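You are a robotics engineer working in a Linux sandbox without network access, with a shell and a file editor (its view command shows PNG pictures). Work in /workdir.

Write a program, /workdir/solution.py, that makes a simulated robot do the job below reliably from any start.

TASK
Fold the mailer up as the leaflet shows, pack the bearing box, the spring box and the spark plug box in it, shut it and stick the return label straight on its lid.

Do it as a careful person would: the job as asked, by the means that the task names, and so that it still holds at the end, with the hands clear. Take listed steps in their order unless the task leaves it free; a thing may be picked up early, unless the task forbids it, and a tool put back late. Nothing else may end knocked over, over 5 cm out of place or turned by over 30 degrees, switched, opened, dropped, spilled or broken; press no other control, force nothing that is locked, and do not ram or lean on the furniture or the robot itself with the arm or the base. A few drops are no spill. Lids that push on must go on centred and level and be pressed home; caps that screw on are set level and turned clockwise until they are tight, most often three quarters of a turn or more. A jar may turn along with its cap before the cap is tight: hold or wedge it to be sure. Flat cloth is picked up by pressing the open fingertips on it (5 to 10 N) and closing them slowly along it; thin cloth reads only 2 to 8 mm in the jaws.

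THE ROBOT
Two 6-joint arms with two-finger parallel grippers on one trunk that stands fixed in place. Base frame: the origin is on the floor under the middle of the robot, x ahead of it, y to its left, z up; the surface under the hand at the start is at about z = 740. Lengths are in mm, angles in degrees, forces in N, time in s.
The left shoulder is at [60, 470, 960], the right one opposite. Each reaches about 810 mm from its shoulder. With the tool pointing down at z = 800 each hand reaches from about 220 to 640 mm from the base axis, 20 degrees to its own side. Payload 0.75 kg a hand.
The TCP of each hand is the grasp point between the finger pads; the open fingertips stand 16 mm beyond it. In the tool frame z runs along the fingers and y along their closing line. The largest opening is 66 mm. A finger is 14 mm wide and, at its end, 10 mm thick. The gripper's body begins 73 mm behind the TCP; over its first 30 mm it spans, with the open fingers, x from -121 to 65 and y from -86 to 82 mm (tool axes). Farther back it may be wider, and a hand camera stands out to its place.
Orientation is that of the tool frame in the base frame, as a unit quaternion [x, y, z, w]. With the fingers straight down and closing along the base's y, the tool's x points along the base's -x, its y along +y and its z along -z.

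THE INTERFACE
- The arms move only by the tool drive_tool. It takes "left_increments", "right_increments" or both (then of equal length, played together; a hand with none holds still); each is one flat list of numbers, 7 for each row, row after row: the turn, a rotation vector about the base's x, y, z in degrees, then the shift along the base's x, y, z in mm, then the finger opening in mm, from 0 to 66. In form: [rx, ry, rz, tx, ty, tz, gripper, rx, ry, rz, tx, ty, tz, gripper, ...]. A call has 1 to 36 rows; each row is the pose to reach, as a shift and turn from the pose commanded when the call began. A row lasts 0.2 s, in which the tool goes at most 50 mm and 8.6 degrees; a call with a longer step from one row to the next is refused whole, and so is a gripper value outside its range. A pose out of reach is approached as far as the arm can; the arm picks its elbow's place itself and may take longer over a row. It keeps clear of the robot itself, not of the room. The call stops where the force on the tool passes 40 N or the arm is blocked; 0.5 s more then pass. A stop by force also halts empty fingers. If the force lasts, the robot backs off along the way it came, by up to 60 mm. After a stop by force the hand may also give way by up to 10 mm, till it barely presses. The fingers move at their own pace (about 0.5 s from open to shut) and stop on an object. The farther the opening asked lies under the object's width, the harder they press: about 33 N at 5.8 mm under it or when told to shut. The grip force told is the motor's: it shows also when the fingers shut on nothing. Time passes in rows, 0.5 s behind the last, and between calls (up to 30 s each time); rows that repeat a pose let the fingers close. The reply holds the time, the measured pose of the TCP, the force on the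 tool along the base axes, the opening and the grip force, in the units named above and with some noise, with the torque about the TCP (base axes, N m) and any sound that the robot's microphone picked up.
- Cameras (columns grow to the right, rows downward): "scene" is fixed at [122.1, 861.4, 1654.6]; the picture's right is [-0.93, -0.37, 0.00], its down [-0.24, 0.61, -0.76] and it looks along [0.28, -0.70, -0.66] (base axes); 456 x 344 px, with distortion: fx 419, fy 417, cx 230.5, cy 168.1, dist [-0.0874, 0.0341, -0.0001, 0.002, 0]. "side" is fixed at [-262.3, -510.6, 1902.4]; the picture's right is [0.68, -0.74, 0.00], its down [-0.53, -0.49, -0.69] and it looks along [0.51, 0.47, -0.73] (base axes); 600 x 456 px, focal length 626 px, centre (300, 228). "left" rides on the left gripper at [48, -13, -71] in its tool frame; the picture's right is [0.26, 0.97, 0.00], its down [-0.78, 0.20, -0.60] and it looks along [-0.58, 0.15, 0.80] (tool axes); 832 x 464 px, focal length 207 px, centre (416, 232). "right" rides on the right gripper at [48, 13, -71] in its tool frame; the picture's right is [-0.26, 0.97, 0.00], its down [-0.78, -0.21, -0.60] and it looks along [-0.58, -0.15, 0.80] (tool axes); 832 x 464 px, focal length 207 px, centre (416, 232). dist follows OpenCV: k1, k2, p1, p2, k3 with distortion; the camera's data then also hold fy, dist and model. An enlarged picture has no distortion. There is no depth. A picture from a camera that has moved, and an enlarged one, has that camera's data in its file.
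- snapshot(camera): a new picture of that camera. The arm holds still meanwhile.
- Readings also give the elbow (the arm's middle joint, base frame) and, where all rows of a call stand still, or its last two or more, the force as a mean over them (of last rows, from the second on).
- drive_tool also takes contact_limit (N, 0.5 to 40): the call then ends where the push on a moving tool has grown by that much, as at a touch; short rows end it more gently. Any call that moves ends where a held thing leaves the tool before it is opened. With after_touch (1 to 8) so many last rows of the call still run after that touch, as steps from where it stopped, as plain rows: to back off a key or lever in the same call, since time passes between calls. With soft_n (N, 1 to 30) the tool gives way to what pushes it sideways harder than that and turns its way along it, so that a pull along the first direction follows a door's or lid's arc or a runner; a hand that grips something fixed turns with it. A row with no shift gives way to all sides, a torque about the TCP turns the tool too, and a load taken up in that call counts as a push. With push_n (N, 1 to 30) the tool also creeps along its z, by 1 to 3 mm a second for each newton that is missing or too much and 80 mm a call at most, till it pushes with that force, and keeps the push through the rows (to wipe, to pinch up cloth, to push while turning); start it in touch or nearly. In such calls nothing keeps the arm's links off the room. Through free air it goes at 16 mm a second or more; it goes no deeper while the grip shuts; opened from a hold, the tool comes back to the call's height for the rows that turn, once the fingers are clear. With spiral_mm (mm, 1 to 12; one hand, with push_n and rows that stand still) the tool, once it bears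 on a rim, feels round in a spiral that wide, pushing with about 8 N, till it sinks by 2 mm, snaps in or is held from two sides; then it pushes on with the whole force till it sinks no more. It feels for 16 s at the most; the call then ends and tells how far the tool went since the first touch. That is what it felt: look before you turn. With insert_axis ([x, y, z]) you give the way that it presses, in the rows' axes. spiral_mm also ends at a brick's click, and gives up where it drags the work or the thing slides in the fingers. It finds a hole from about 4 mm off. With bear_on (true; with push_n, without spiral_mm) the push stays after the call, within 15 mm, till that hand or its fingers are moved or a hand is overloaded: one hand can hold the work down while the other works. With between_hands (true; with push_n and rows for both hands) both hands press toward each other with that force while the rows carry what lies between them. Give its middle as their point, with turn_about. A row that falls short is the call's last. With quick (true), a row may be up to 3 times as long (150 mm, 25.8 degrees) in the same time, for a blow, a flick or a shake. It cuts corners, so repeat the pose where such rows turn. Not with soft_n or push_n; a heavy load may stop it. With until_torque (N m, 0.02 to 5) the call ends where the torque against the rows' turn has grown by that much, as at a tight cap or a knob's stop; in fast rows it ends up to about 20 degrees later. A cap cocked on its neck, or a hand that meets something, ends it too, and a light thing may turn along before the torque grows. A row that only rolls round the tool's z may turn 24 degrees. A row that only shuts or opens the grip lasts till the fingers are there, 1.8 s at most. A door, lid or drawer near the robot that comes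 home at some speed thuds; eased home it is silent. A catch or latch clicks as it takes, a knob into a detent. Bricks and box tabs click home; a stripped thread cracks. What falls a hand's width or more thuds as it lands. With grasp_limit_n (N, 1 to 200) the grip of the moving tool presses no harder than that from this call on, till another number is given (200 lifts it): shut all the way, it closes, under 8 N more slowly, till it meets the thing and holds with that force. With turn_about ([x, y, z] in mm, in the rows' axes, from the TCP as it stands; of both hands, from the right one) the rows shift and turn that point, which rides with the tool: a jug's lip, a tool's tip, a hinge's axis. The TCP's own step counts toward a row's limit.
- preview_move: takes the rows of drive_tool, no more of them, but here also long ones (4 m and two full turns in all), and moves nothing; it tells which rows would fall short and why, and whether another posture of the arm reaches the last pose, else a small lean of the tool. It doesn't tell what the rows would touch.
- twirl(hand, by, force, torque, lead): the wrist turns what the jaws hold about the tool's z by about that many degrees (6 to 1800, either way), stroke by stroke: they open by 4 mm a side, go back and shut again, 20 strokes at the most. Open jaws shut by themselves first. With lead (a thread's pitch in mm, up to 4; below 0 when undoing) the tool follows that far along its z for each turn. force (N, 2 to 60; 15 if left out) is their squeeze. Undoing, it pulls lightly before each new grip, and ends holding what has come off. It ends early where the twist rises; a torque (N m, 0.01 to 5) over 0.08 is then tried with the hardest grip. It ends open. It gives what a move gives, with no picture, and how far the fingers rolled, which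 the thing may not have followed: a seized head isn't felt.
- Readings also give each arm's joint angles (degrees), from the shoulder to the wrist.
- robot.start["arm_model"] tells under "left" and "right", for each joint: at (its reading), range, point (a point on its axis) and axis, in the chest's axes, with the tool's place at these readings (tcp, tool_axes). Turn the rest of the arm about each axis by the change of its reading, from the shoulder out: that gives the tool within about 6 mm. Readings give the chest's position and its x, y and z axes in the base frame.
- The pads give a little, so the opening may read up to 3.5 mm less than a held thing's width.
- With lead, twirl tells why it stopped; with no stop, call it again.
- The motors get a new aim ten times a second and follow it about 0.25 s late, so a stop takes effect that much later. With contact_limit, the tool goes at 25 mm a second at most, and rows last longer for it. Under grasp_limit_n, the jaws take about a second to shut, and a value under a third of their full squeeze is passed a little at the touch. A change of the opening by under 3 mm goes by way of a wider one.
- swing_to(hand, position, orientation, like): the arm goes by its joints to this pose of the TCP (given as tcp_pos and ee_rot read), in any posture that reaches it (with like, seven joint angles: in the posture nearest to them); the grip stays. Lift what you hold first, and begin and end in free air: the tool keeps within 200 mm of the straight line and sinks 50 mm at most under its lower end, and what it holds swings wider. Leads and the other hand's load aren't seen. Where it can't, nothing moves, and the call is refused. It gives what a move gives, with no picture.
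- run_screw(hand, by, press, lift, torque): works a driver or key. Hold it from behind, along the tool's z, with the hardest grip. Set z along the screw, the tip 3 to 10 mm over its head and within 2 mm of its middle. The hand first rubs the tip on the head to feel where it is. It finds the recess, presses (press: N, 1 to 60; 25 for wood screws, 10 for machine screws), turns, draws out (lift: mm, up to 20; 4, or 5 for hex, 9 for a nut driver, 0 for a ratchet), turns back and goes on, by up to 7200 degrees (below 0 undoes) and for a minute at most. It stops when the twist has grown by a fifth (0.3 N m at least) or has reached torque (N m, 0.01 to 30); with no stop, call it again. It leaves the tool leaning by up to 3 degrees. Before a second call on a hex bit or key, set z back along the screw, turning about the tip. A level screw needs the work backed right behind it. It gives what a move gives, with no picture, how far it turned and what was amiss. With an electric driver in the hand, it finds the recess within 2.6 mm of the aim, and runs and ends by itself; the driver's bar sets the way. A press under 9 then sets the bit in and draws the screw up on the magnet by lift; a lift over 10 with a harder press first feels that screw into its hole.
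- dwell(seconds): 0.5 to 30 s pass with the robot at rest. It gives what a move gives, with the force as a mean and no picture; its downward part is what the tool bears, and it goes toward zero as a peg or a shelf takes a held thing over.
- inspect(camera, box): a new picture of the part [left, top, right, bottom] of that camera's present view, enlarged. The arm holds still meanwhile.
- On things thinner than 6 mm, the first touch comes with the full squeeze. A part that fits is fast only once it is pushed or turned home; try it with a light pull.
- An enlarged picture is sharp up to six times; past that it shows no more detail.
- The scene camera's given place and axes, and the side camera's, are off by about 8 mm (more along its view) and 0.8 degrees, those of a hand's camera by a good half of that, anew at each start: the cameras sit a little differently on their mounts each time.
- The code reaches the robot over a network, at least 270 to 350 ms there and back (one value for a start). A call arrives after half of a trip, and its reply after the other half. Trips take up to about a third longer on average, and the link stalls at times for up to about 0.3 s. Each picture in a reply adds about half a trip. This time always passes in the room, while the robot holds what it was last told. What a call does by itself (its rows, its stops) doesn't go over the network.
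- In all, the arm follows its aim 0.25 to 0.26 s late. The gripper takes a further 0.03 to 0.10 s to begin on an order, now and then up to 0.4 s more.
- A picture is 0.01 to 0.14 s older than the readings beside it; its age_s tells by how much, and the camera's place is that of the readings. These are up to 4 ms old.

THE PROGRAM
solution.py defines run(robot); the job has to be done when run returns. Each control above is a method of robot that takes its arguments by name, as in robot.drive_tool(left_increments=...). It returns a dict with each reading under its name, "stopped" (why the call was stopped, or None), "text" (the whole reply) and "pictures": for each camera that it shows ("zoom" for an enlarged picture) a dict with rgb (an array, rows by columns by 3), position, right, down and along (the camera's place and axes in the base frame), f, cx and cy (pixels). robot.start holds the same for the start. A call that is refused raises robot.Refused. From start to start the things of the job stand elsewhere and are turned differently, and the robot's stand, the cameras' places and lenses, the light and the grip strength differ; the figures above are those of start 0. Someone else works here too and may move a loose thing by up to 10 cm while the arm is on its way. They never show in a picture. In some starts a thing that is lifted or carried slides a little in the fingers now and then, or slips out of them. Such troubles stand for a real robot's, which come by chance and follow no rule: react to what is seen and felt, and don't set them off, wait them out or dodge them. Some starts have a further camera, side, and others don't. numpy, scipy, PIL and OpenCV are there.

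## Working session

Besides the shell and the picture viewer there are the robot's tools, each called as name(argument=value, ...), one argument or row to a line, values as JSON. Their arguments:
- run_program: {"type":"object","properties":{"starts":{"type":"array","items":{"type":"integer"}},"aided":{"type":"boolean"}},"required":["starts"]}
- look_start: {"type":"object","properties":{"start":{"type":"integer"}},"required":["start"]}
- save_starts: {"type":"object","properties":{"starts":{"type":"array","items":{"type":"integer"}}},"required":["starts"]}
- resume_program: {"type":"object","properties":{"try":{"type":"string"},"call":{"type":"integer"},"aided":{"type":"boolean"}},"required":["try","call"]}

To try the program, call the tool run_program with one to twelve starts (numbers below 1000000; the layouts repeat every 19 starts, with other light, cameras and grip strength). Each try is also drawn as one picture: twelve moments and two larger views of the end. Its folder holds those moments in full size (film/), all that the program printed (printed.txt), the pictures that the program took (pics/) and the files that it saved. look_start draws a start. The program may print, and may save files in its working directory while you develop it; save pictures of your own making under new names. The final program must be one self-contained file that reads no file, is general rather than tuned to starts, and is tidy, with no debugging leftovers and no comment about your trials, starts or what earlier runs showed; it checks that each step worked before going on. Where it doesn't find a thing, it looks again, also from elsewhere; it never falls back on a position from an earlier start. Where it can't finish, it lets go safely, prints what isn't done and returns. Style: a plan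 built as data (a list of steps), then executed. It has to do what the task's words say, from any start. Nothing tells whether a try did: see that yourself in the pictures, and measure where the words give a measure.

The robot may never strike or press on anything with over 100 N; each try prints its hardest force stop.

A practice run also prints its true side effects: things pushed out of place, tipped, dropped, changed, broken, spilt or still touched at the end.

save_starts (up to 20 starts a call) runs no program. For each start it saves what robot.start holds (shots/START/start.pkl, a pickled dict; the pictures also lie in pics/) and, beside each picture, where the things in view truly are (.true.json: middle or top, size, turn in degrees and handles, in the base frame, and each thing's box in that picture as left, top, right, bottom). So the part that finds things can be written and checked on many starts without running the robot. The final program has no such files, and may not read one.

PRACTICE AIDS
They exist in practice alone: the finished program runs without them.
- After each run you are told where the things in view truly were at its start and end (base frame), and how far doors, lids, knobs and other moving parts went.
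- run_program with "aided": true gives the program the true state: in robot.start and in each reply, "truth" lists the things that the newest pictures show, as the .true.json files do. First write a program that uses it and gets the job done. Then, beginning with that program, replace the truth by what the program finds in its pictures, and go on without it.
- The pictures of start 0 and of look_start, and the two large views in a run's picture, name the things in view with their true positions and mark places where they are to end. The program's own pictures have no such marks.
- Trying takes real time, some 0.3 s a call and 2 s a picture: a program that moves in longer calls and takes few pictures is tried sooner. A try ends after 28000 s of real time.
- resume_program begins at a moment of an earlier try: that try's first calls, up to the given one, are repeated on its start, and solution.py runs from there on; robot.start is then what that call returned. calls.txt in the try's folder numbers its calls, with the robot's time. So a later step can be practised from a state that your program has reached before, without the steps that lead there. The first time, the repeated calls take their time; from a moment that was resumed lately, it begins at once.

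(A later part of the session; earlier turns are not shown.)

View /tmp/a.png

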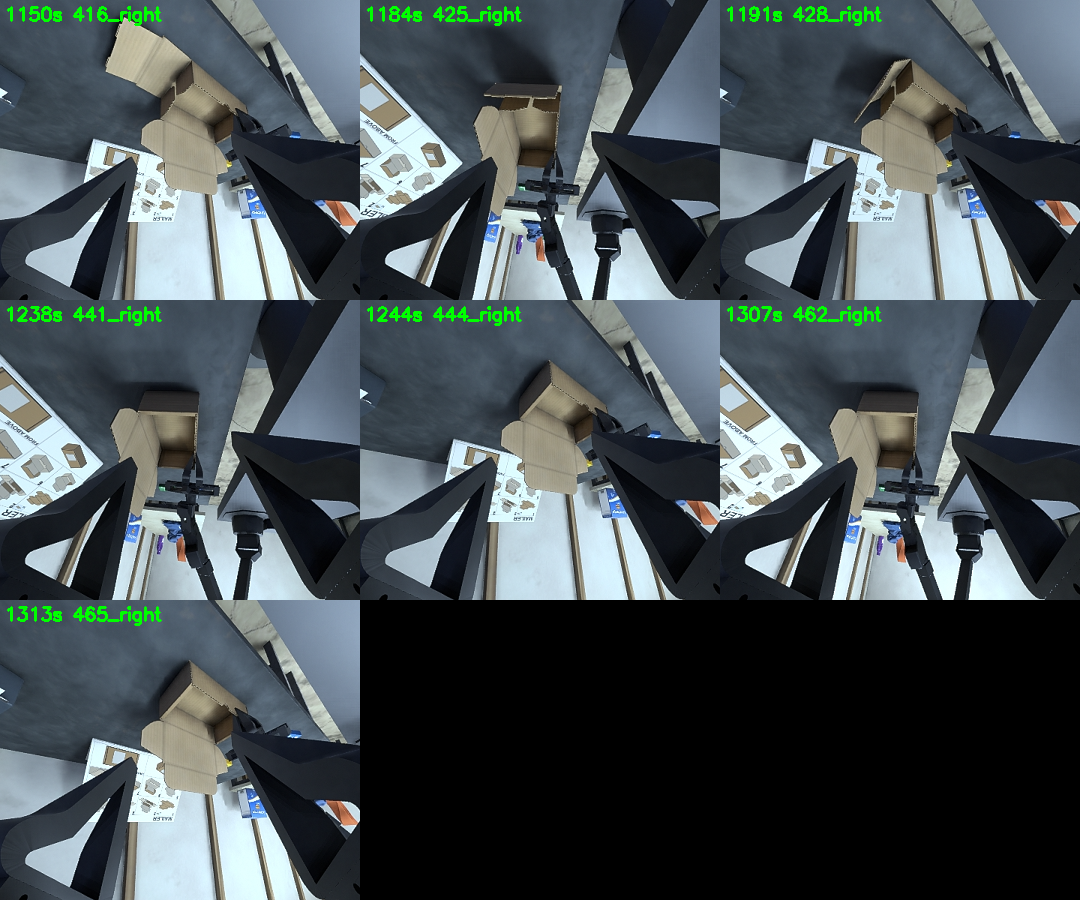

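```bash
cd /workdir; sed -n 425,475p runs/087_start164/calls.txt | cut -c1-200; cat s/c_watch.py; ls w
```

```text
425 1364.8 s drive_tool
426 1371.3 s drive_tool
427 1374.9 s drive_tool
428 1376.3 s dwell
429 1376.6 s snapshot
430 1381.2 s drive_tool
431 1382.6 s dwell
432 1383.0 s snapshot
433 1392.5 s drive_tool
434 1393.9 s drive_tool
435 1398.8 s drive_tool
436 1403.5 s drive_tool
437 1408.3 s dwell
438 1412.6 s drive_tool
439 1417.7 s drive_tool
440 1423.7 s drive_tool
441 1425.3 s drive_tool
442 1426.4 s swing_to
443 1427.5 s swing_to
444 1433.5 s drive_tool
445 1435.8 s drive_tool
446 1442.3 s drive_tool
447 1445.8 s drive_tool
448 1447.2 s dwell
449 1447.5 s snapshot
450 1452.1 s drive_tool
451 1453.5 s dwell
452 1453.9 s snapshot
453 1462.8 s drive_tool
454 1467.4 s drive_tool


# ---------------------------------------------------------------- keeping track of things

BOXES = {'bearing box': (54, 54, 19), 'spring box': (75, 46, 18), 'spark plug box': (88, 24, 22)}
LABEL, FEEDER_TOP = rectangle(70, 80), 75.0
FEEDER = [block((-61, 61), (-19, 103), (-FEEDER_TOP, 0)), block((-35, 35), (-41, 0), (-FEEDER_TOP, 0))]
LEAFLET = np.vstack([block((-215, 215), (-3, 195), [0]), block((-215, 215), [132], [268])])
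FAR_EYES = [(340, 260, 360, -90), (500, 300, 260, -40), (420, 290, 280, 165), (510, 270, 260, 70)]
NEAR_EYES = [(265, 30, 290, -95), (250, 30, 285, 136), (290, 135, 320, 20), (260, 75, 305, -40)]


def box_body(name):
    length, width, height = BOXES[name]
    return block((-length / 2, length / 2), (-width / 2, width / 2), (0, height))


def gaze(hand, x, y, height, roll, target=(375, 0)):
    """Put the camera here and point it at a spot on the table; y counts toward the hand's own side."""
    out = -SIDE[hand]
    eye = vec(x, out * y, TABLE + height)
    R = aim(eye - (target[0], out * target[1], TABLE), polar(out * roll)) @ turn(Y * 14)
    return Key(eye - R @ vec(48, -out * 13, -87), R, 66, swing=True)


class Watching:
    """What is known of the things on the table, and how it is brought up to date.

    Poses on the mailer are in its frame: x to its right, y toward the lid, z up from the table.
    """

    def __init__(self, motion):
        self.m, self.errors = motion, None
        self.mailer = self.label = self.leaflet = None
        self.angles, self.boxes, self.views = dict.fromkeys(HINGES, 0.0), {}, []
        self.held, self.fresh, self.locked, self.loads, self.tries = None, False, {}, {}, 0

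    def go(self, frame=None, carrying=False, **keys):
        self.fresh = False
        self.m.go(frame or self.mailer, keys, carrying)

    def where(self, hand):
        p, R = self.m.arms[hand].tips()
        return self.mailer.into(p), self.mailer.R.T @ R

    def feeder(self):
        return [self.label.out(part) for part in FEEDER] if self.label else []

    def shoot(self, *hands):
        self.m.wait(0.5)
        shots = [Shot(self.m, hand, self.feeder()) for hand in hands]
        return [shot.corrected(self.errors[shot.hand]) for shot in shots] if self.errors else shots

    def shoot_from(self, **eyes):
        self.go(WORLD, **{hand: [gaze(hand, *eye)] for hand, eye in eyes.items()})
        return self.shoot(*eyes)

    def overview(self):
        """Both cameras high over their halves of the table; from elsewhere at each new try."""
        eye = 400 + self.tries % 2 * 40, 330 - self.tries % 3 * 35, 420, 180, (480, 250)
        return self.shoot_from(left=eye, right=eye)

    def survey(self):
        """Look at the flat blank from all round, which also shows the errors of the arms' readings; find the rest."""
        self.errors = None
        for hand in HANDS:
            self.m.settle(hand)
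        shots = self.overview()
        for left, right in [*zip(FAR_EYES, NEAR_EYES), *zip(NEAR_EYES[::-1], FAR_EYES[::-1]), (FAR_EYES[0],) * 2]:
            shots += self.shoot_from(left=left, right=right)
        self.mailer, self.errors = calibrate(shots)
        for hand, arm in self.m.arms.items():
            arm.offset = np.radians(self.errors[hand][:6])
            self.m.settle(hand)
        views = [shot.corrected(self.errors[shot.hand]) for shot in shots]
        self.leaflet, score = search(views, 'paper', TABLE, [rectangle(420, 16) + Y * 8], [rectangle(480, 40) - Y * 4],
                                     ((520, 900), (-250, 350)), range(-112, -67, 2))
        if score < 0.4:
            raise Failed('the leaflet is not to be seen')
        self.find_label(views)
        for name in BOXES:
            self.find_box(name, views)

    def find_label(self, views):
        place, score = search(views, 'paper', TABLE + FEEDER_TOP, [LABEL], [grown(LABEL, 20)],
                              ((230, 760), (-600, -150)), range(-156, -22, 4))
        if score < 0.35:
            raise Failed('the label is not to be seen')
        self.label = measure(views, 'paper', LABEL, place.moved(z=FEEDER_TOP))[0]

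    def find_box(self, name, views):
        length, width, height = BOXES[name]
        outline = rectangle(length, width)
        place, score = search(views, name, TABLE + height * 0.8, [outline], [grown(outline, 20)],
                              ((170, 850), (-450, 700)), range(0, 180, 6))
        if score < 0.3:
            raise Failed(f'the {name} is not to be seen')
        self.boxes[name], seen = measure(views, name, box_body(name), place)
        return seen

    def room(self, hand, p, R, opening=0, others=()):
        """How far a hand with its fingertips at p is from the limits of its joints and from what stands about."""
        reach = leeway(inverse(hand, p - R[:, 2] * TIP, R))
        about = [self.leaflet.out(LEAFLET), *self.feeder(), PLATFORM + (10, 0, 10), *others]
        return reach if reach < 0 else min(reach, distance(p + gripper_points(opening) @ R.T, about))

    def parked(self, hand, aslant=False):
        """Clear of the mailer, with the camera on it from the side or from a front corner."""
        s, square = SIDE[hand], turn(Z * (-90 - self.mailer.yaw))
        p, tilt, camera = ((195, -130, 275), (23, -25), -40) if aslant else ((215, -55, 245), (24, -8), 11)
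        return Key(square @ (vec(p) * (s, 1, 1)), square @ aim(lean(*tilt) * (s, 1, 1), polar(camera) * (s, 1, 1)), 66, swing=True)

    def free_hands(self):
        return [hand for hand in HANDS if hand not in self.loads and not (self.held and self.held[0] == hand)]

    def look(self, bends=None, doubtful=()):
        """Park the free hands and see where the mailer is and how it is folded; see `follow`."""
        hands, self.views = self.free_hands(), []
        for aslant in (False, True):
            self.go(**{hand: [self.parked(hand, aslant)] for hand in hands})
            self.views += self.shoot(*hands)
            if (aslant or not bends and len(hands) > 1) and self.track(bends or {}, doubtful):
                self.fresh = True
                return
        raise Failed('the mailer is not clearly seen')

    def track(self, bends, doubtful):
        shape, seen = follow(self.views, Shape(self.mailer, self.angles), bends, doubtful)
        if seen > 0.55:
            self.mailer, self.angles = shape.place, {**shape.angles, **self.locked}
        return seen > 0.55

    def check_mailer(self, views):
        """Make sure that the mailer still lies where it did; where these pictures leave a doubt, look for it."""
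        before = self.mailer
        shape, seen = follow(views, Shape(before, self.angles), {}, ())
        if seen < 0.55 or not shape.place.near(before, 8, 3):
            self.look()
            if not self.mailer.near(before, 8, 3):
                raise Failed('the mailer has moved')
a.png
b.png
cal.pkl
cal.py
dry.py
e1.py
e71.py
e72.py
ed.py
ends.py
env.sh
exp.py
f.txt
geo.py
glue.py
inj.py
inj1.py
inj2.py
kin.py
last.sh
lay.py
lib0.py
lib1.py
mk.py
mont.py
near.py
o1.txt
o2.txt
off.py
p.sh
pp.py
see.py
steps_walls.py
t.py
t10.py
t11.py
t12.py
t13.py
t14.py
t15.py
t16.py
t17.py
t18.py
t19.py
t2.py
t20.py
t21.py
t22.py
t23.py
t24.py
t25.py
t26.py
t3.py
t4.py
t5.py
t6.py
t7.py
t8.py
t9.py
tr.py
vv.py
```

```bash
cd /workdir; cat s/c_see.py
```

```text
# ---------------------------------------------------------------- seeing

PLATFORM = block((-150, 178), (-620, 620), (770, 835))
TABLE_TOP = block((290, 680), (-480, 520), [TABLE])
ARM_ERRORS = vec([1.5] * 6 + [0.45] * 3 + [3] * 3 + [0.5])


def ramp(x, low, high):
    """From -1 at low to 1 at high."""
    return np.clip((2 * x - low - high) / (high - low), -1, 1)


def polygon(uv):
    return (np.clip(uv, -2e4, 2e4) * 16).round().astype(np.int32)


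class View:
    """A picture, its camera's true place as far as that is known, and how like each kind of thing its pixels are.

    hiding: the bodies that block the view; dark: those that must not be taken for the table.
    """

    def __init__(self, picture, hiding, dark):
        self.R = np.column_stack([picture['right'], picture['down'], picture['along']])
        self.position, self.f, self.centre = vec(picture['position']), picture['f'], vec(picture['cx'], picture['cy']) - 0.5
        raw, self.swell = picture['rgb'].astype(np.float32), 0.0
        self.clear = cv2.erode(1 - self.silhouette(hiding, raw), np.ones((9, 9), np.uint8))
        on_table = self.silhouette([TABLE_TOP], raw)
        bare = on_table * self.clear > self.silhouette(dark, raw)
        grey = self.table_colour(raw[bare] if bare.sum() > 999 else raw.reshape(-1, 3))
        rgb = raw * (grey.mean() / grey).astype(np.float32)
        self.card = np.sqrt(np.maximum(rgb[..., 0] - 0.7 * np.maximum(rgb[..., 2], 2 * rgb[..., 2] - 160), 0) + 10)
        red, green, blue = cv2.split(cv2.GaussianBlur(rgb, (0, 0), 0.7))
        total = red + green + blue + 20
        warm, leafy = (red - blue) / total, (2 * green - red - blue) / total
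        glaring = np.minimum(ramp(raw[..., :2].min(2), 215, 240), ramp(raw[..., 1] - raw[..., 2], 15, 35))
        dazzling = ramp(raw.min(2), 215, 240)
        like = {'mailer': np.minimum(ramp(warm, 0.04, 0.1), ramp(leafy, 0.11, 0.07)),
                'bearing box': ramp(warm, -0.07, -0.14),
                'spring box': np.minimum(ramp(leafy, 0.05, 0.11), ramp(warm, 0.1, 0.06)),
                'spark plug box': np.maximum(np.minimum(ramp(leafy, 0.055, 0.1), ramp(warm, 0.06, 0.11)), glaring),
                'paper': np.maximum(np.minimum(ramp(total / grey.sum(), 1.7, 2.2), ramp(abs(warm), 0.09, 0.05)), dazzling)}
        like['card, not floor'] = np.minimum(like['mailer'], 0.2 + 0.8 * on_table.astype(np.float32))
        self.like = {thing: image * self.clear for thing, image in like.items()}

    @staticmethod
    def table_colour(pixels):
        """The table is darker than all the rest on it."""
        total = pixels.sum(1)
        return np.median(pixels[total <= np.percentile(total, 15) * 1.5], axis=0) + 1

    def moved(self, change):
        """The same picture from a camera that is turned and shifted a little."""
        view = copy.copy(self)
        view.R, view.position = turn(change[:3]) @ self.R, self.position + change[3:]
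        return view

    def depth(self, points):
        return (points - self.position) @ self.R[:, 2]

    def project(self, points):
        local = (points - self.position) @ self.R
        return local[..., :2] / np.maximum(local[..., 2:], 1) * self.f + self.centre

    def outline(self, corners):
        """The outline in the picture of a convex body, as far as it lies before the camera."""
        depth = self.depth(corners) - 5
        ahead, behind, a, b = corners[depth > 0], corners[depth <= 0], depth[depth > 0], depth[depth <= 0]
        cut = ahead[:, None] + (behind - ahead[:, None]) * (a[:, None] / (a[:, None] - b))[..., None]
        return cv2.convexHull(polygon(self.project(np.vstack([ahead, cut.reshape(-1, 3)])))) if len(ahead) else None

    def silhouette(self, bodies, image):
        """Ones where these convex bodies stand in the picture."""
        mask = np.zeros(image.shape[:2], np.uint8)
        for outline in map(self.outline, bodies):
            if outline is not None:
                cv2.fillConvexPoly(mask, outline, 1, shift=4)
        return mask

    def sample(self, image, uv):
        return cv2.remap(image, uv.astype(np.float32), None, cv2.INTER_LINEAR)


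def plan_view(views, thing, z, corner, cells, cell):
    """How like the thing each spot of the level z looks, from -1 to 1; columns run along x and rows along y."""
    x, y = np.meshgrid(*(c + np.arange(n) * cell for c, n in zip(corner, cells)))
    pixels = [view.project(np.dstack([x, y, x * 0 + z])) for view in views]
    seen = sum(view.sample(view.like[thing], uv) for view, uv in zip(views, pixels))
    return (seen / (0.2 + sum(view.sample(view.clear, uv) for view, uv in zip(views, pixels)))).astype(np.float32)


def search(views, thing, z, inside, outside, region, yaws, cell=4):
    """Where on the level z a flat shape fits best, and how well (up to 1).

    The thing is to be seen within the outlines `inside`, and not in the rest of those `outside`.
    """
    size = int(np.linalg.norm(np.vstack(outside)[:, :2], axis=1).max() / cell) + 2
    (x0, x1), (y0, y1) = region
    plan = plan_view(views, thing, z, vec(x0, y0) - size * cell, vec(x1 - x0, y1 - y0) // cell + 2 * size + 1, cell)
    best = None, -1
    for yaw in yaws:
        shape = np.zeros((2 * size + 1,) * 2, np.float32)
        for value, outlines in ((-1, outside), (1, inside)):
            for outline in outlines:
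                cv2.fillPoly(shape, [polygon((outline @ turn(Z * yaw).T)[:, :2] / cell + size)], value, shift=4)
        shape /= np.where(shape > 0, (shape > 0).sum(), (shape < 0).sum()) * 2
        _, score, _, (column, row) = cv2.minMaxLoc(cv2.matchTemplate(plan, shape, cv2.TM_CCORR))
        if score > best[1]:
            best = Frame(x0 + column * cell, y0 + row * cell, yaw), score
    return best


def measure(views, thing, body, place):
    """Fit the outline of a convex body that lies near this place; also tells the share of its outline that is seen."""
    for reach in (12, 8, 5, 4):
        edges, steps = [], np.linspace(-reach, reach, 25)
        for view in views:
            ring = ConvexHull(view.project(place.out(body))).vertices
            points = np.vstack([np.linspace(a, b, 13)[1:-1] for a, b in zip(body[ring], body[np.roll(ring, -1)])])
            uv = view.project(place.out(points))
            ahead = np.repeat(uv[1::11] - uv[::11], 11, 0)
            normal = ahead[:, ::-1] * (1, -1) / np.linalg.norm(ahead, axis=1, keepdims=True)
            seen = view.sample(view.like[thing], uv[:, None] + normal[:, None] * steps[:, None])
            found = (seen[:, :6].mean(1) > 0.3) & (seen[:, -3:].mean(1) < -0.3)
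            edges.append((points, uv + normal * seen.mean(1)[:, None] * reach, normal, found))

        def errors(x):
            return np.concatenate([(((view.project(place.moved(*x[:3]).out(points)) - uv) * normal).sum(1) + x[3]) * found
                                   for view, (points, uv, normal, found) in zip(views, edges)] + [x * (0.02, 0.02, 0.02, 0.3)])
        fit = least_squares(errors, np.zeros(4), loss='cauchy', f_scale=reach / 6)
        place = place.moved(*fit.x[:3])
    return place, np.mean((abs(fit.fun[:-4]) < 2) & np.concatenate([e[-1] for e in edges]))


def rectangle(length, width):
    return np.array([(x * length / 2, y * width / 2, 0) for x, y in ((-1, -1), (1, -1), (1, 1), (-1, 1))])


def grown(outline, margin):
    """A convex outline round this one, about `margin` away."""
    points = (outline[:, None] + np.array([polar(a) for a in range(0, 360, 30)]) * margin).reshape(-1, 3)
    return points[ConvexHull(points[:, :2]).vertices]


def make_rim():
    """Samples along all panels' edges: their panel, place, outward direction, and the hinge that they lie on, or 0."""
    rim = []
    for i, (*_, outline) in enumerate(PANELS.values()):
        for a, b in zip(outline, np.roll(outline, -1, 0)):
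            out, n = unit(np.cross(b - a, Z)), int(np.linalg.norm(b - a) / 6)
            for p in (a + (b - a) * (k + 0.5) / n for k in range(n)):
                beyond = panel_at(p[:2] + out[:2] * 1.5)
                rim.append((i, p, out, max(i, beyond) if beyond >= 0 else 0))
    return [np.array(column) for column in zip(*rim)]


def panel_at(xy):
    column, row = np.moveaxis(np.clip(xy + 300.5, 0, 599).astype(int), -1, 0)
    return BLANK[row, column]


OUTLINES = [outline for *_, outline in PANELS.values()]
BLANK = np.full((600, 600), -1, np.int16)
for number, panel_outline in enumerate(OUTLINES):
    cv2.fillPoly(BLANK, [polygon(panel_outline[:, :2] + 300)], number, shift=4)
RIM_PANEL, RIM_POINT, RIM_OUT, RIM_HINGE = make_rim()


class Shape:
    """The mailer at a place, with its hinges at these angles."""

    def __init__(self, place, angles):
        placed = fold_up(angles).values()
        self.place, self.angles = place, angles
        self.R, self.shift = place.R @ np.array([R for R, _ in placed]), place.out([t for _, t in placed])

    def points(self, panels, flat):
        return np.einsum('nij,nj->ni', self.R[panels], flat) + self.shift[panels]

    def eyes(self, view):
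        """The camera's place in each panel's flat frame."""
        return np.einsum('ki,kij->kj', view.position - self.shift, self.R)

    def cast(self, view, points):
        """How far beyond each point the line of sight to it first meets the mailer."""
        eyes, rays = self.eyes(view)[:, None], (points - view.position) @ self.R
        part = (CARD / 2 - eyes[..., 2]) / (rays[..., 2] + 1e-9)
        met = panel_at(eyes[..., :2] + rays[..., :2] * part[..., None]) == np.arange(len(PANELS))[:, None]
        return (np.where(met & (part > 0), part, np.inf).min(0) - 1) * np.linalg.norm(rays[0], axis=1)

    def rim(self, view):
        """The edges in sight: panel, flat place, pixel, outward direction there, length, and whether card lies beyond."""
        sight = self.eyes(view)[RIM_PANEL] - RIM_POINT
        inside, bent = sight[:, 2] > 0, np.array([bend_of(name, self.angles) > 25 for name in PANELS])
        cut_shows = ((sight * RIM_OUT).sum(1) > 0) & ((self.R[RIM_PANEL, 2] * RIM_OUT).sum(1) > 0.4) & (RIM_HINGE == 0)
        flat = RIM_POINT + np.outer((inside ^ cut_shows) - 0.5, Z * CARD)
        points = self.points(RIM_PANEL, flat)
        uv = view.project(points)
        seen = ((RIM_HINGE == 0) | (bent[RIM_HINGE] & ~inside)) & (view.sample(view.clear, uv[None])[0] > 0)
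        seen[seen] = self.cast(view, self.points(RIM_PANEL, RIM_POINT + RIM_OUT)[seen]) > -2.5
        panels, flat, uv, out = RIM_PANEL[seen], flat[seen], uv[seen], RIM_OUT[seen]
        ahead = view.project(self.points(panels, flat + np.cross(Z, out))) - uv
        length = np.linalg.norm(ahead, axis=1) + 1e-9
        normal = ahead[:, ::-1] * (-1, 1) * ((inside[seen] * 2 - 1) / length)[:, None]
        depth = view.depth(points[seen])[:, None]
        beyond = view.position + np.column_stack([(uv + normal * 4 - view.centre) / view.f, np.ones(len(uv))]) * depth @ view.R.T
        return panels, flat, uv, normal, length, np.isfinite(self.cast(view, beyond))


def contrast(view, uv, normal, on_card, reach):
    """How strongly the picture shows an edge at each step along these normals; edges before other card are fainter."""
    steps = np.linspace(-reach, reach, 25)
    image = view.card if reach < 8 else cv2.blur(view.card, (int(reach / 8) * 2 + 1,) * 2)
    at, across = uv[:, None] + normal[:, None] * steps[:, None], normal[:, None] * max(0.9, reach / 10)
    drop = sum(view.sample(image, at + aside - across) - view.sample(image, at + aside + across)
               for aside in np.multiply.outer((-1.2, 0, 1.2), normal[:, None, ::-1] * (1, -1))) / 3
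    return steps, np.where(on_card[:, None], 2.2 * abs(drop), drop) * view.sample(view.clear, at)


def find_edges(view, shape, reach):
    """For edges of the shape: panel, flat place, where the picture shows them, their normal there, and a weight."""
    panels, flat, uv, normal, length, on_card = shape.rim(view)
    if not len(uv):
        return panels, flat, uv, normal, length
    steps, drop = contrast(view, uv, normal, on_card, reach)
    k = (drop * np.exp(-0.7 * (steps / reach) ** 2))[:, 1:-1].argmax(1) + 1
    a, b, c = (drop[np.arange(len(k)), k + i] for i in (-1, 0, 1))
    offset = steps[k] + np.clip((a - c) / np.minimum(a - 2 * b + c, -1e-6), -1, 1) * reach / 24
    weight = np.clip(b / 1.5 - 0.2, 0, 1) * np.minimum(length, 1) * np.where(on_card, 0.4, 1)
    return panels, flat, uv + normal * offset[:, None], normal, weight


def align(model, sigma, reaches):
    """Fit a model's numbers, zero with these deviations, to the edges. The model gives a shape and views for them.

    Returns the numbers, how uncertain they remain, and for each view the share of edges that it shows in their places.
    """
    x = np.zeros(len(sigma))
    for reach in reaches:
        shape, views = model(x)
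        edges = [find_edges(view, shape, reach) for view in views]

        def errors(x):
            shape, views = model(x)
            return np.concatenate([((view.project(shape.points(panels, flat)) - uv) * normal).sum(1) + view.swell
                                   for view, (panels, flat, uv, normal, _) in zip(views, edges)])
        error, weight, scale = errors(x), np.concatenate([e[-1] for e in edges]), max(0.5, reach / 4)
        slope = np.column_stack([(errors(x + d) - error) / 0.01 for d in np.eye(len(x)) * 0.01])
        step = x * 0
        for _ in range(5):
            weighted = slope.T * (weight / 6 / (scale ** 2 + (error + slope @ step) ** 2))
            spread = np.linalg.inv(weighted @ slope + np.diag(sigma ** -2.0))
            step = -spread @ (weighted @ error + x / sigma ** 2)
        x = x + step
    hits = np.split((abs(errors(x)) < 1) & (weight > 0), np.cumsum([len(e[-1]) for e in edges])[:-1])
    return x, np.sqrt(np.diag(spread)), np.array([(h.sum() + 5) / (len(h) + 10) for h in hits])


def cover(views, shape):
    """How much card the pictures show within the shape's outline, less what else they show there."""
    total = 0
    for view in views:
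        mask = np.zeros_like(view.clear)
        for outline, R, shift in zip(OUTLINES, shape.R, shape.shift):
            cv2.fillPoly(mask, [polygon(view.project(outline @ R.T + shift))], 1, shift=4)
        total += cv2.mean(view.like['card, not floor'], mask)[0] * cv2.countNonZero(mask)
    return total


def likeness(views, shape):
    """The cover, and what the pictures show of the shape's edges."""
    total = cover(views, shape)
    for view in views:
        _, _, uv, normal, length, on_card = shape.rim(view)
        if len(uv):
            steps, drop = contrast(view, uv, normal, on_card, 2.5)
            crowd = np.maximum(np.exp(-cdist(uv, uv, 'sqeuclidean') / 18) @ length / 1.25, 1)
            total += 30 * (np.clip((drop * (1 - (steps / 4) ** 2)).max(1) / 1.2, 0, 1) - 0.5) @ (length / crowd)
    return total


def shove(views, shape, strides):
    """Move the shape over the table till it covers the card in the pictures."""
    best = cover(views, shape)
    for stride in strides:
        for _ in range(12):
            tries = [Shape(shape.place.moved(*step), shape.angles) for step in np.vstack([np.eye(3), -np.eye(3)]) * stride * (1, 1, 0.4)]
            covers = [cover(views, other) for other in tries]
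            if max(covers) <= best:
                break
            shape, best = tries[np.argmax(covers)], max(covers)
    return shape


def merit(views, shape, likely):
    """The likeness; in doubt, the likely angles win."""
    return likeness(views, shape) - sum(3 * min(abs(shape.angles[hinge] - a), 20) for hinge, a in likely.items())


def swivel(views, shape, hinge, likely):
    """Turn one hinge to the angle that the pictures bear out best."""
    angles = shape.angles[hinge], *np.arange(-20 * ('ear' in hinge), 94 if hinge.endswith(('outer', 'inner')) else 126, 4.0)
    return max((Shape(shape.place, {**shape.angles, hinge: a}) for a in angles), key=lambda other: merit(views, other, likely))


def refine(views, shape, hinges, reaches):
    """Fit place and angles to the edges; also tells the share of the edges that are seen in their places."""
    def model(x):
        move, bend, cameras = np.split(x, (3, 3 + len(HINGES)))
        angles = {hinge: shape.angles[hinge] + a for hinge, a in zip(HINGES, bend)}
        return Shape(shape.place.moved(*move), angles), list(map(View.moved, views, cameras.reshape(-1, 6)))
    play = [8 if hinge in hinges else 3 if abs(shape.angles[hinge]) > 3 else 0.3 for hinge in HINGES]
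    x, _, hits = align(model, np.r_[8, 8, 3, play, ([0.12] * 3 + [0.6] * 3) * len(views)], reaches)
    return model(x)[0], hits.mean()


def follow(views, shape, bends, doubtful):
    """The mailer as it is now, from how it was and how it may have been bent. Doubtful hinges may be at any angle."""
    fits = []
    for guess in ({}, bends)[:1 + bool(bends)]:
        unmoved = Shape(shape.place, {**shape.angles, **guess})
        fit = max((refine(views, start, bends, (10, 7, 5, 3)) for start in (shove(views, unmoved, (20, 6)), unmoved)),
                  key=lambda rough: rough[1])[0]
        for hinge in doubtful:
            fit = swivel(views, fit, hinge, bends)
        fits.append(refine(views, fit, bends, (5, 3, 2, 2)))
    return max(fits, key=lambda fit: merit(views, fit[0], bends))


class Shot(View):
    """A hand camera's picture, with the robot's own parts left out."""

    def __init__(self, motion, hand, dark):
        super().__init__(motion.robot.snapshot(camera=hand)['pictures'][hand],
                         motion.bodies(hand)[:2] + motion.bodies(OTHER[hand]) + [PLATFORM], dark)
        self.hand, self.q = hand, motion.arms[hand].read(motion.reply)
        p, R = forward(hand, self.q)
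        self.mount = R.T @ self.R, (self.position - p) @ R

    def corrected(self, errors):
        """The picture's true place, given the errors of the joints (6) and of the camera's mount (6), and its blur."""
        view, (p, R) = copy.copy(self), forward(self.hand, self.q + np.radians(errors[:6]))
        view.R, view.position = R @ turn(errors[6:9]) @ self.mount[0], p + R @ (self.mount[1] + errors[9:12])
        view.swell = errors[12]
        return view


def calibrate(shots):
    """From many pictures of the flat blank: its place, and the errors of both arms and their cameras."""
    rough, score = search(shots, 'mailer', TABLE, OUTLINES, [grown(outline, 30) for outline in OUTLINES],
                          ((180, 600), (-280, 250)), range(0, 360, 5), 8)

    def model(x):
        errors = dict(zip(HANDS, x[3:].reshape(2, -1)))
        return Shape(rough.moved(*x[:3]), {}), [shot.corrected(errors[shot.hand]) for shot in shots]
    x, _, hits = align(model, np.r_[30, 30, 8, ARM_ERRORS, ARM_ERRORS], (40, 28, 20, 14, 10, 7, 5, 3, 2, 2))
    if score < 0.3 or np.median(hits) < 0.7:
        raise Failed('the flat mailer is not to be seen')
    return rough.moved(*x[:3]), dict(zip(HANDS, x[3:].reshape(2, -1)))
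```

```bash
cd /workdir; cat w/off.py; cat w/tr.py | head -60; cat w/near.py; grep -n "SHOULDER\b" s/a_geo.py
```

```text
# offline replay of the program's pictures: off.load(run) -> list of (time, hand, picture)
import sys,glob,json,pickle,os
exec(open(os.environ.get('SOL','/workdir/solution.py')).read())
MOUNT={}
for h,s in (('left',-1),('right',1)):
    j=json.load(open(f'/workdir/start0/pics/000_{h}.json')); st=pickle.load(open('/workdir/shots/0/start.pkl','rb'))
    R=Rotation.from_quat(st[h+'_ee_rot']).as_matrix(); pic=st['pictures'][h]
    MOUNT[h]=R.T@np.column_stack([pic['right'],pic['down'],pic['along']]),(vec(pic['position'])-st[h+'_tcp_pos'])@R
def load(run):
    T=[float(l.split()[1]) for l in open(f'/workdir/runs/{run}/calls.txt') if 'snapshot' in l]
    P=sorted(glob.glob(f'/workdir/runs/{run}/pics/*.png'),key=lambda f:int(f.split('/')[-1].split('_')[0]))[-len(T):]
    return [(t,f.split('_')[-1][:-4],f) for t,f in zip(T,P)]
def pose(h,f):
    j=json.load(open(f[:-4]+'.json')); Rc=np.column_stack([j['right'],j['down'],j['along']])
    u,_,v=np.linalg.svd(Rc@MOUNT[h][0].T); R=u@v
    return j,vec(j['position'])-R@MOUNT[h][1],R
def bodies(h,f,opening=66):
    j,p,R=pose(h,f); q=inverse(h,p,R); p,R,joints,_=chain(h,q); cube=block(*[(-42,42)]*3)
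    return [p+(part+Z*TIP)@R.T for part in gripper_parts(opening)]+[np.vstack([joints[i]+cube,joints[i+1]+cube]) for i in (1,2)]
def shot(L,i,errors=None,dark=()):
    t,h,f=L[i]; j,p,R=pose(h,f); j['rgb']=cv2.imread(f)[...,::-1]
    other=[x for x in L if x[1]!=h and abs(x[0]-t)<1.5]
    s=Shot.__new__(Shot); View.__init__(s,j,bodies(h,f)[:2]+(bodies(other[0][1],other[0][2]) if other else [])+[PLATFORM],dark)
    s.hand,s.q=h,inverse(h,p,R); p,R=forward(h,s.q); s.mount=R.T@s.R,(s.position-p)@R; s.rgb=j['rgb']
    return s.corrected(errors[h]) if errors else s
def calib(run,L):
    fn=f'/tmp/cal_{run}.pkl'
    if not os.path.exists(fn):
        pickle.dump(calibrate([shot(L,i) for i in range(20)])[1],open(fn,'wb'))
    return pickle.load(open(fn,'rb'))
import glob,pickle,sys,time
for f in sorted(glob.glob('/workdir/s/[a-w]_*.py')): exec(open(f).read())
np.set_printoptions(precision=1, suppress=True, linewidth=200)
def short(A): return ' '.join(f"{''.join(w[0] for w in n.split()) if ' ' in n else n}={a:.0f}" for n,a in A.items() if abs(a)>=1.5)
def f3(F): return np.r_[F.origin[:2],F.yaw]
class FM(Motion):
    def __init__(s,d):
        s.arms={h:Arm(h) for h in HANDS}; s.reply=d['reply']; s.robot=s; s.d=d
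    def snapshot(s,camera): p=dict(s.d['pic']); p['rgb']=cv2.imdecode(p['png'],1)[:,:,::-1]; return {'pictures':{camera:p}}
def load(run,n):
    d=pickle.load(open(f'/workdir/runs/{run}/v/{n:03d}.pkl','rb')); v=Shot(FM(d),d['hand']); v.bgr=cv2.imdecode(d['pic']['png'],1); v.truth=d['truth']
    return v.corrected(d['errors'][d['hand']]) if d['errors'] else v
def looks(run):
    out=[]
    with open(f'/workdir/runs/{run}/looks.pkl','rb') as f:
        try:
            while 1: out.append(pickle.load(f))
        except EOFError: return out
def overlay(v,shape,sc=2,box=None,col=(0,255,0)):
    im=v.bgr.copy(); im[v.clear==0]//=2; im=cv2.resize(im,None,fx=sc,fy=sc,interpolation=cv2.INTER_CUBIC)
    _,_,uv,_,_,on=shape.rim(v)
    for p,o in zip(uv,on): cv2.circle(im,tuple((((p+.5)*sc-.5)*16).astype(int)),16,(255,0,255) if o else col,-1,cv2.LINE_AA,4)
    x0,y0,x1,y1=box or (200,0,640,300)
    return im[y0*sc:y1*sc,x0*sc:x1*sc]
def mont(ims,cols,f='/tmp/a.png'):
    while len(ims)%cols: ims.append(ims[0]*0)
    cv2.imwrite(f,np.vstack([np.hstack(ims[i:i+cols]) for i in range(0,len(ims),cols)]))

def experiment(j,plan):
    try: experiment2(j,plan)
    except Failed as e: print('FAILED',e)
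def experiment2(j,plan):
    K=int(re.findall(r'\d+',os.getcwd())[-1])
    j.i=0; j.survey(); j.i=3
    if K==5:
        print(f3(j.boxes['spark plug box'])); j.make_room('spark plug box'); return print(f3(j.boxes['spark plug box']))
    name,yaw,x={8:('spark plug box',90,255),27:('bearing box',45,220),141:('spark plug box',80,230)}[K]
    grip=j.pick(name,ANY_LEAN); j.set_down(max((Frame(320,470,yaw+a) for a in(0,180)),key=lambda P:j.grip_room(name,P,grip)))
    j.draw(name,Z*(BOXES[name][2]-1),aim(X*sind(20)+Z*cosd(20),-X),-X,320-x); print('parked',f3(j.boxes[name]),j.best_grip(name,j.boxes[name],ANY_LEAN)[1])
    j.tries=1; j.set_aside(name); print('after',f3(j.boxes[name]),j.best_grip(name,j.boxes[name],PACKING_LEAN)[1])
    j.pick(name,PACKING_LEAN); j.set_down(j.boxes[name]); print('picked')
102:SHOULDER = {'left': vec(60, 470, 960), 'right': vec(60, -470, 960)}
128:    shoulder = SHOULDER[hand]
142:    w = p - R[:, 2] * HAND - SHOULDER[hand]
243:        q = q - np.eye(6)[1] * max(floor - p[2], 0) / max((p - SHOULDER[hand]) @ about_z(q[0])[:, 0], 250)
```

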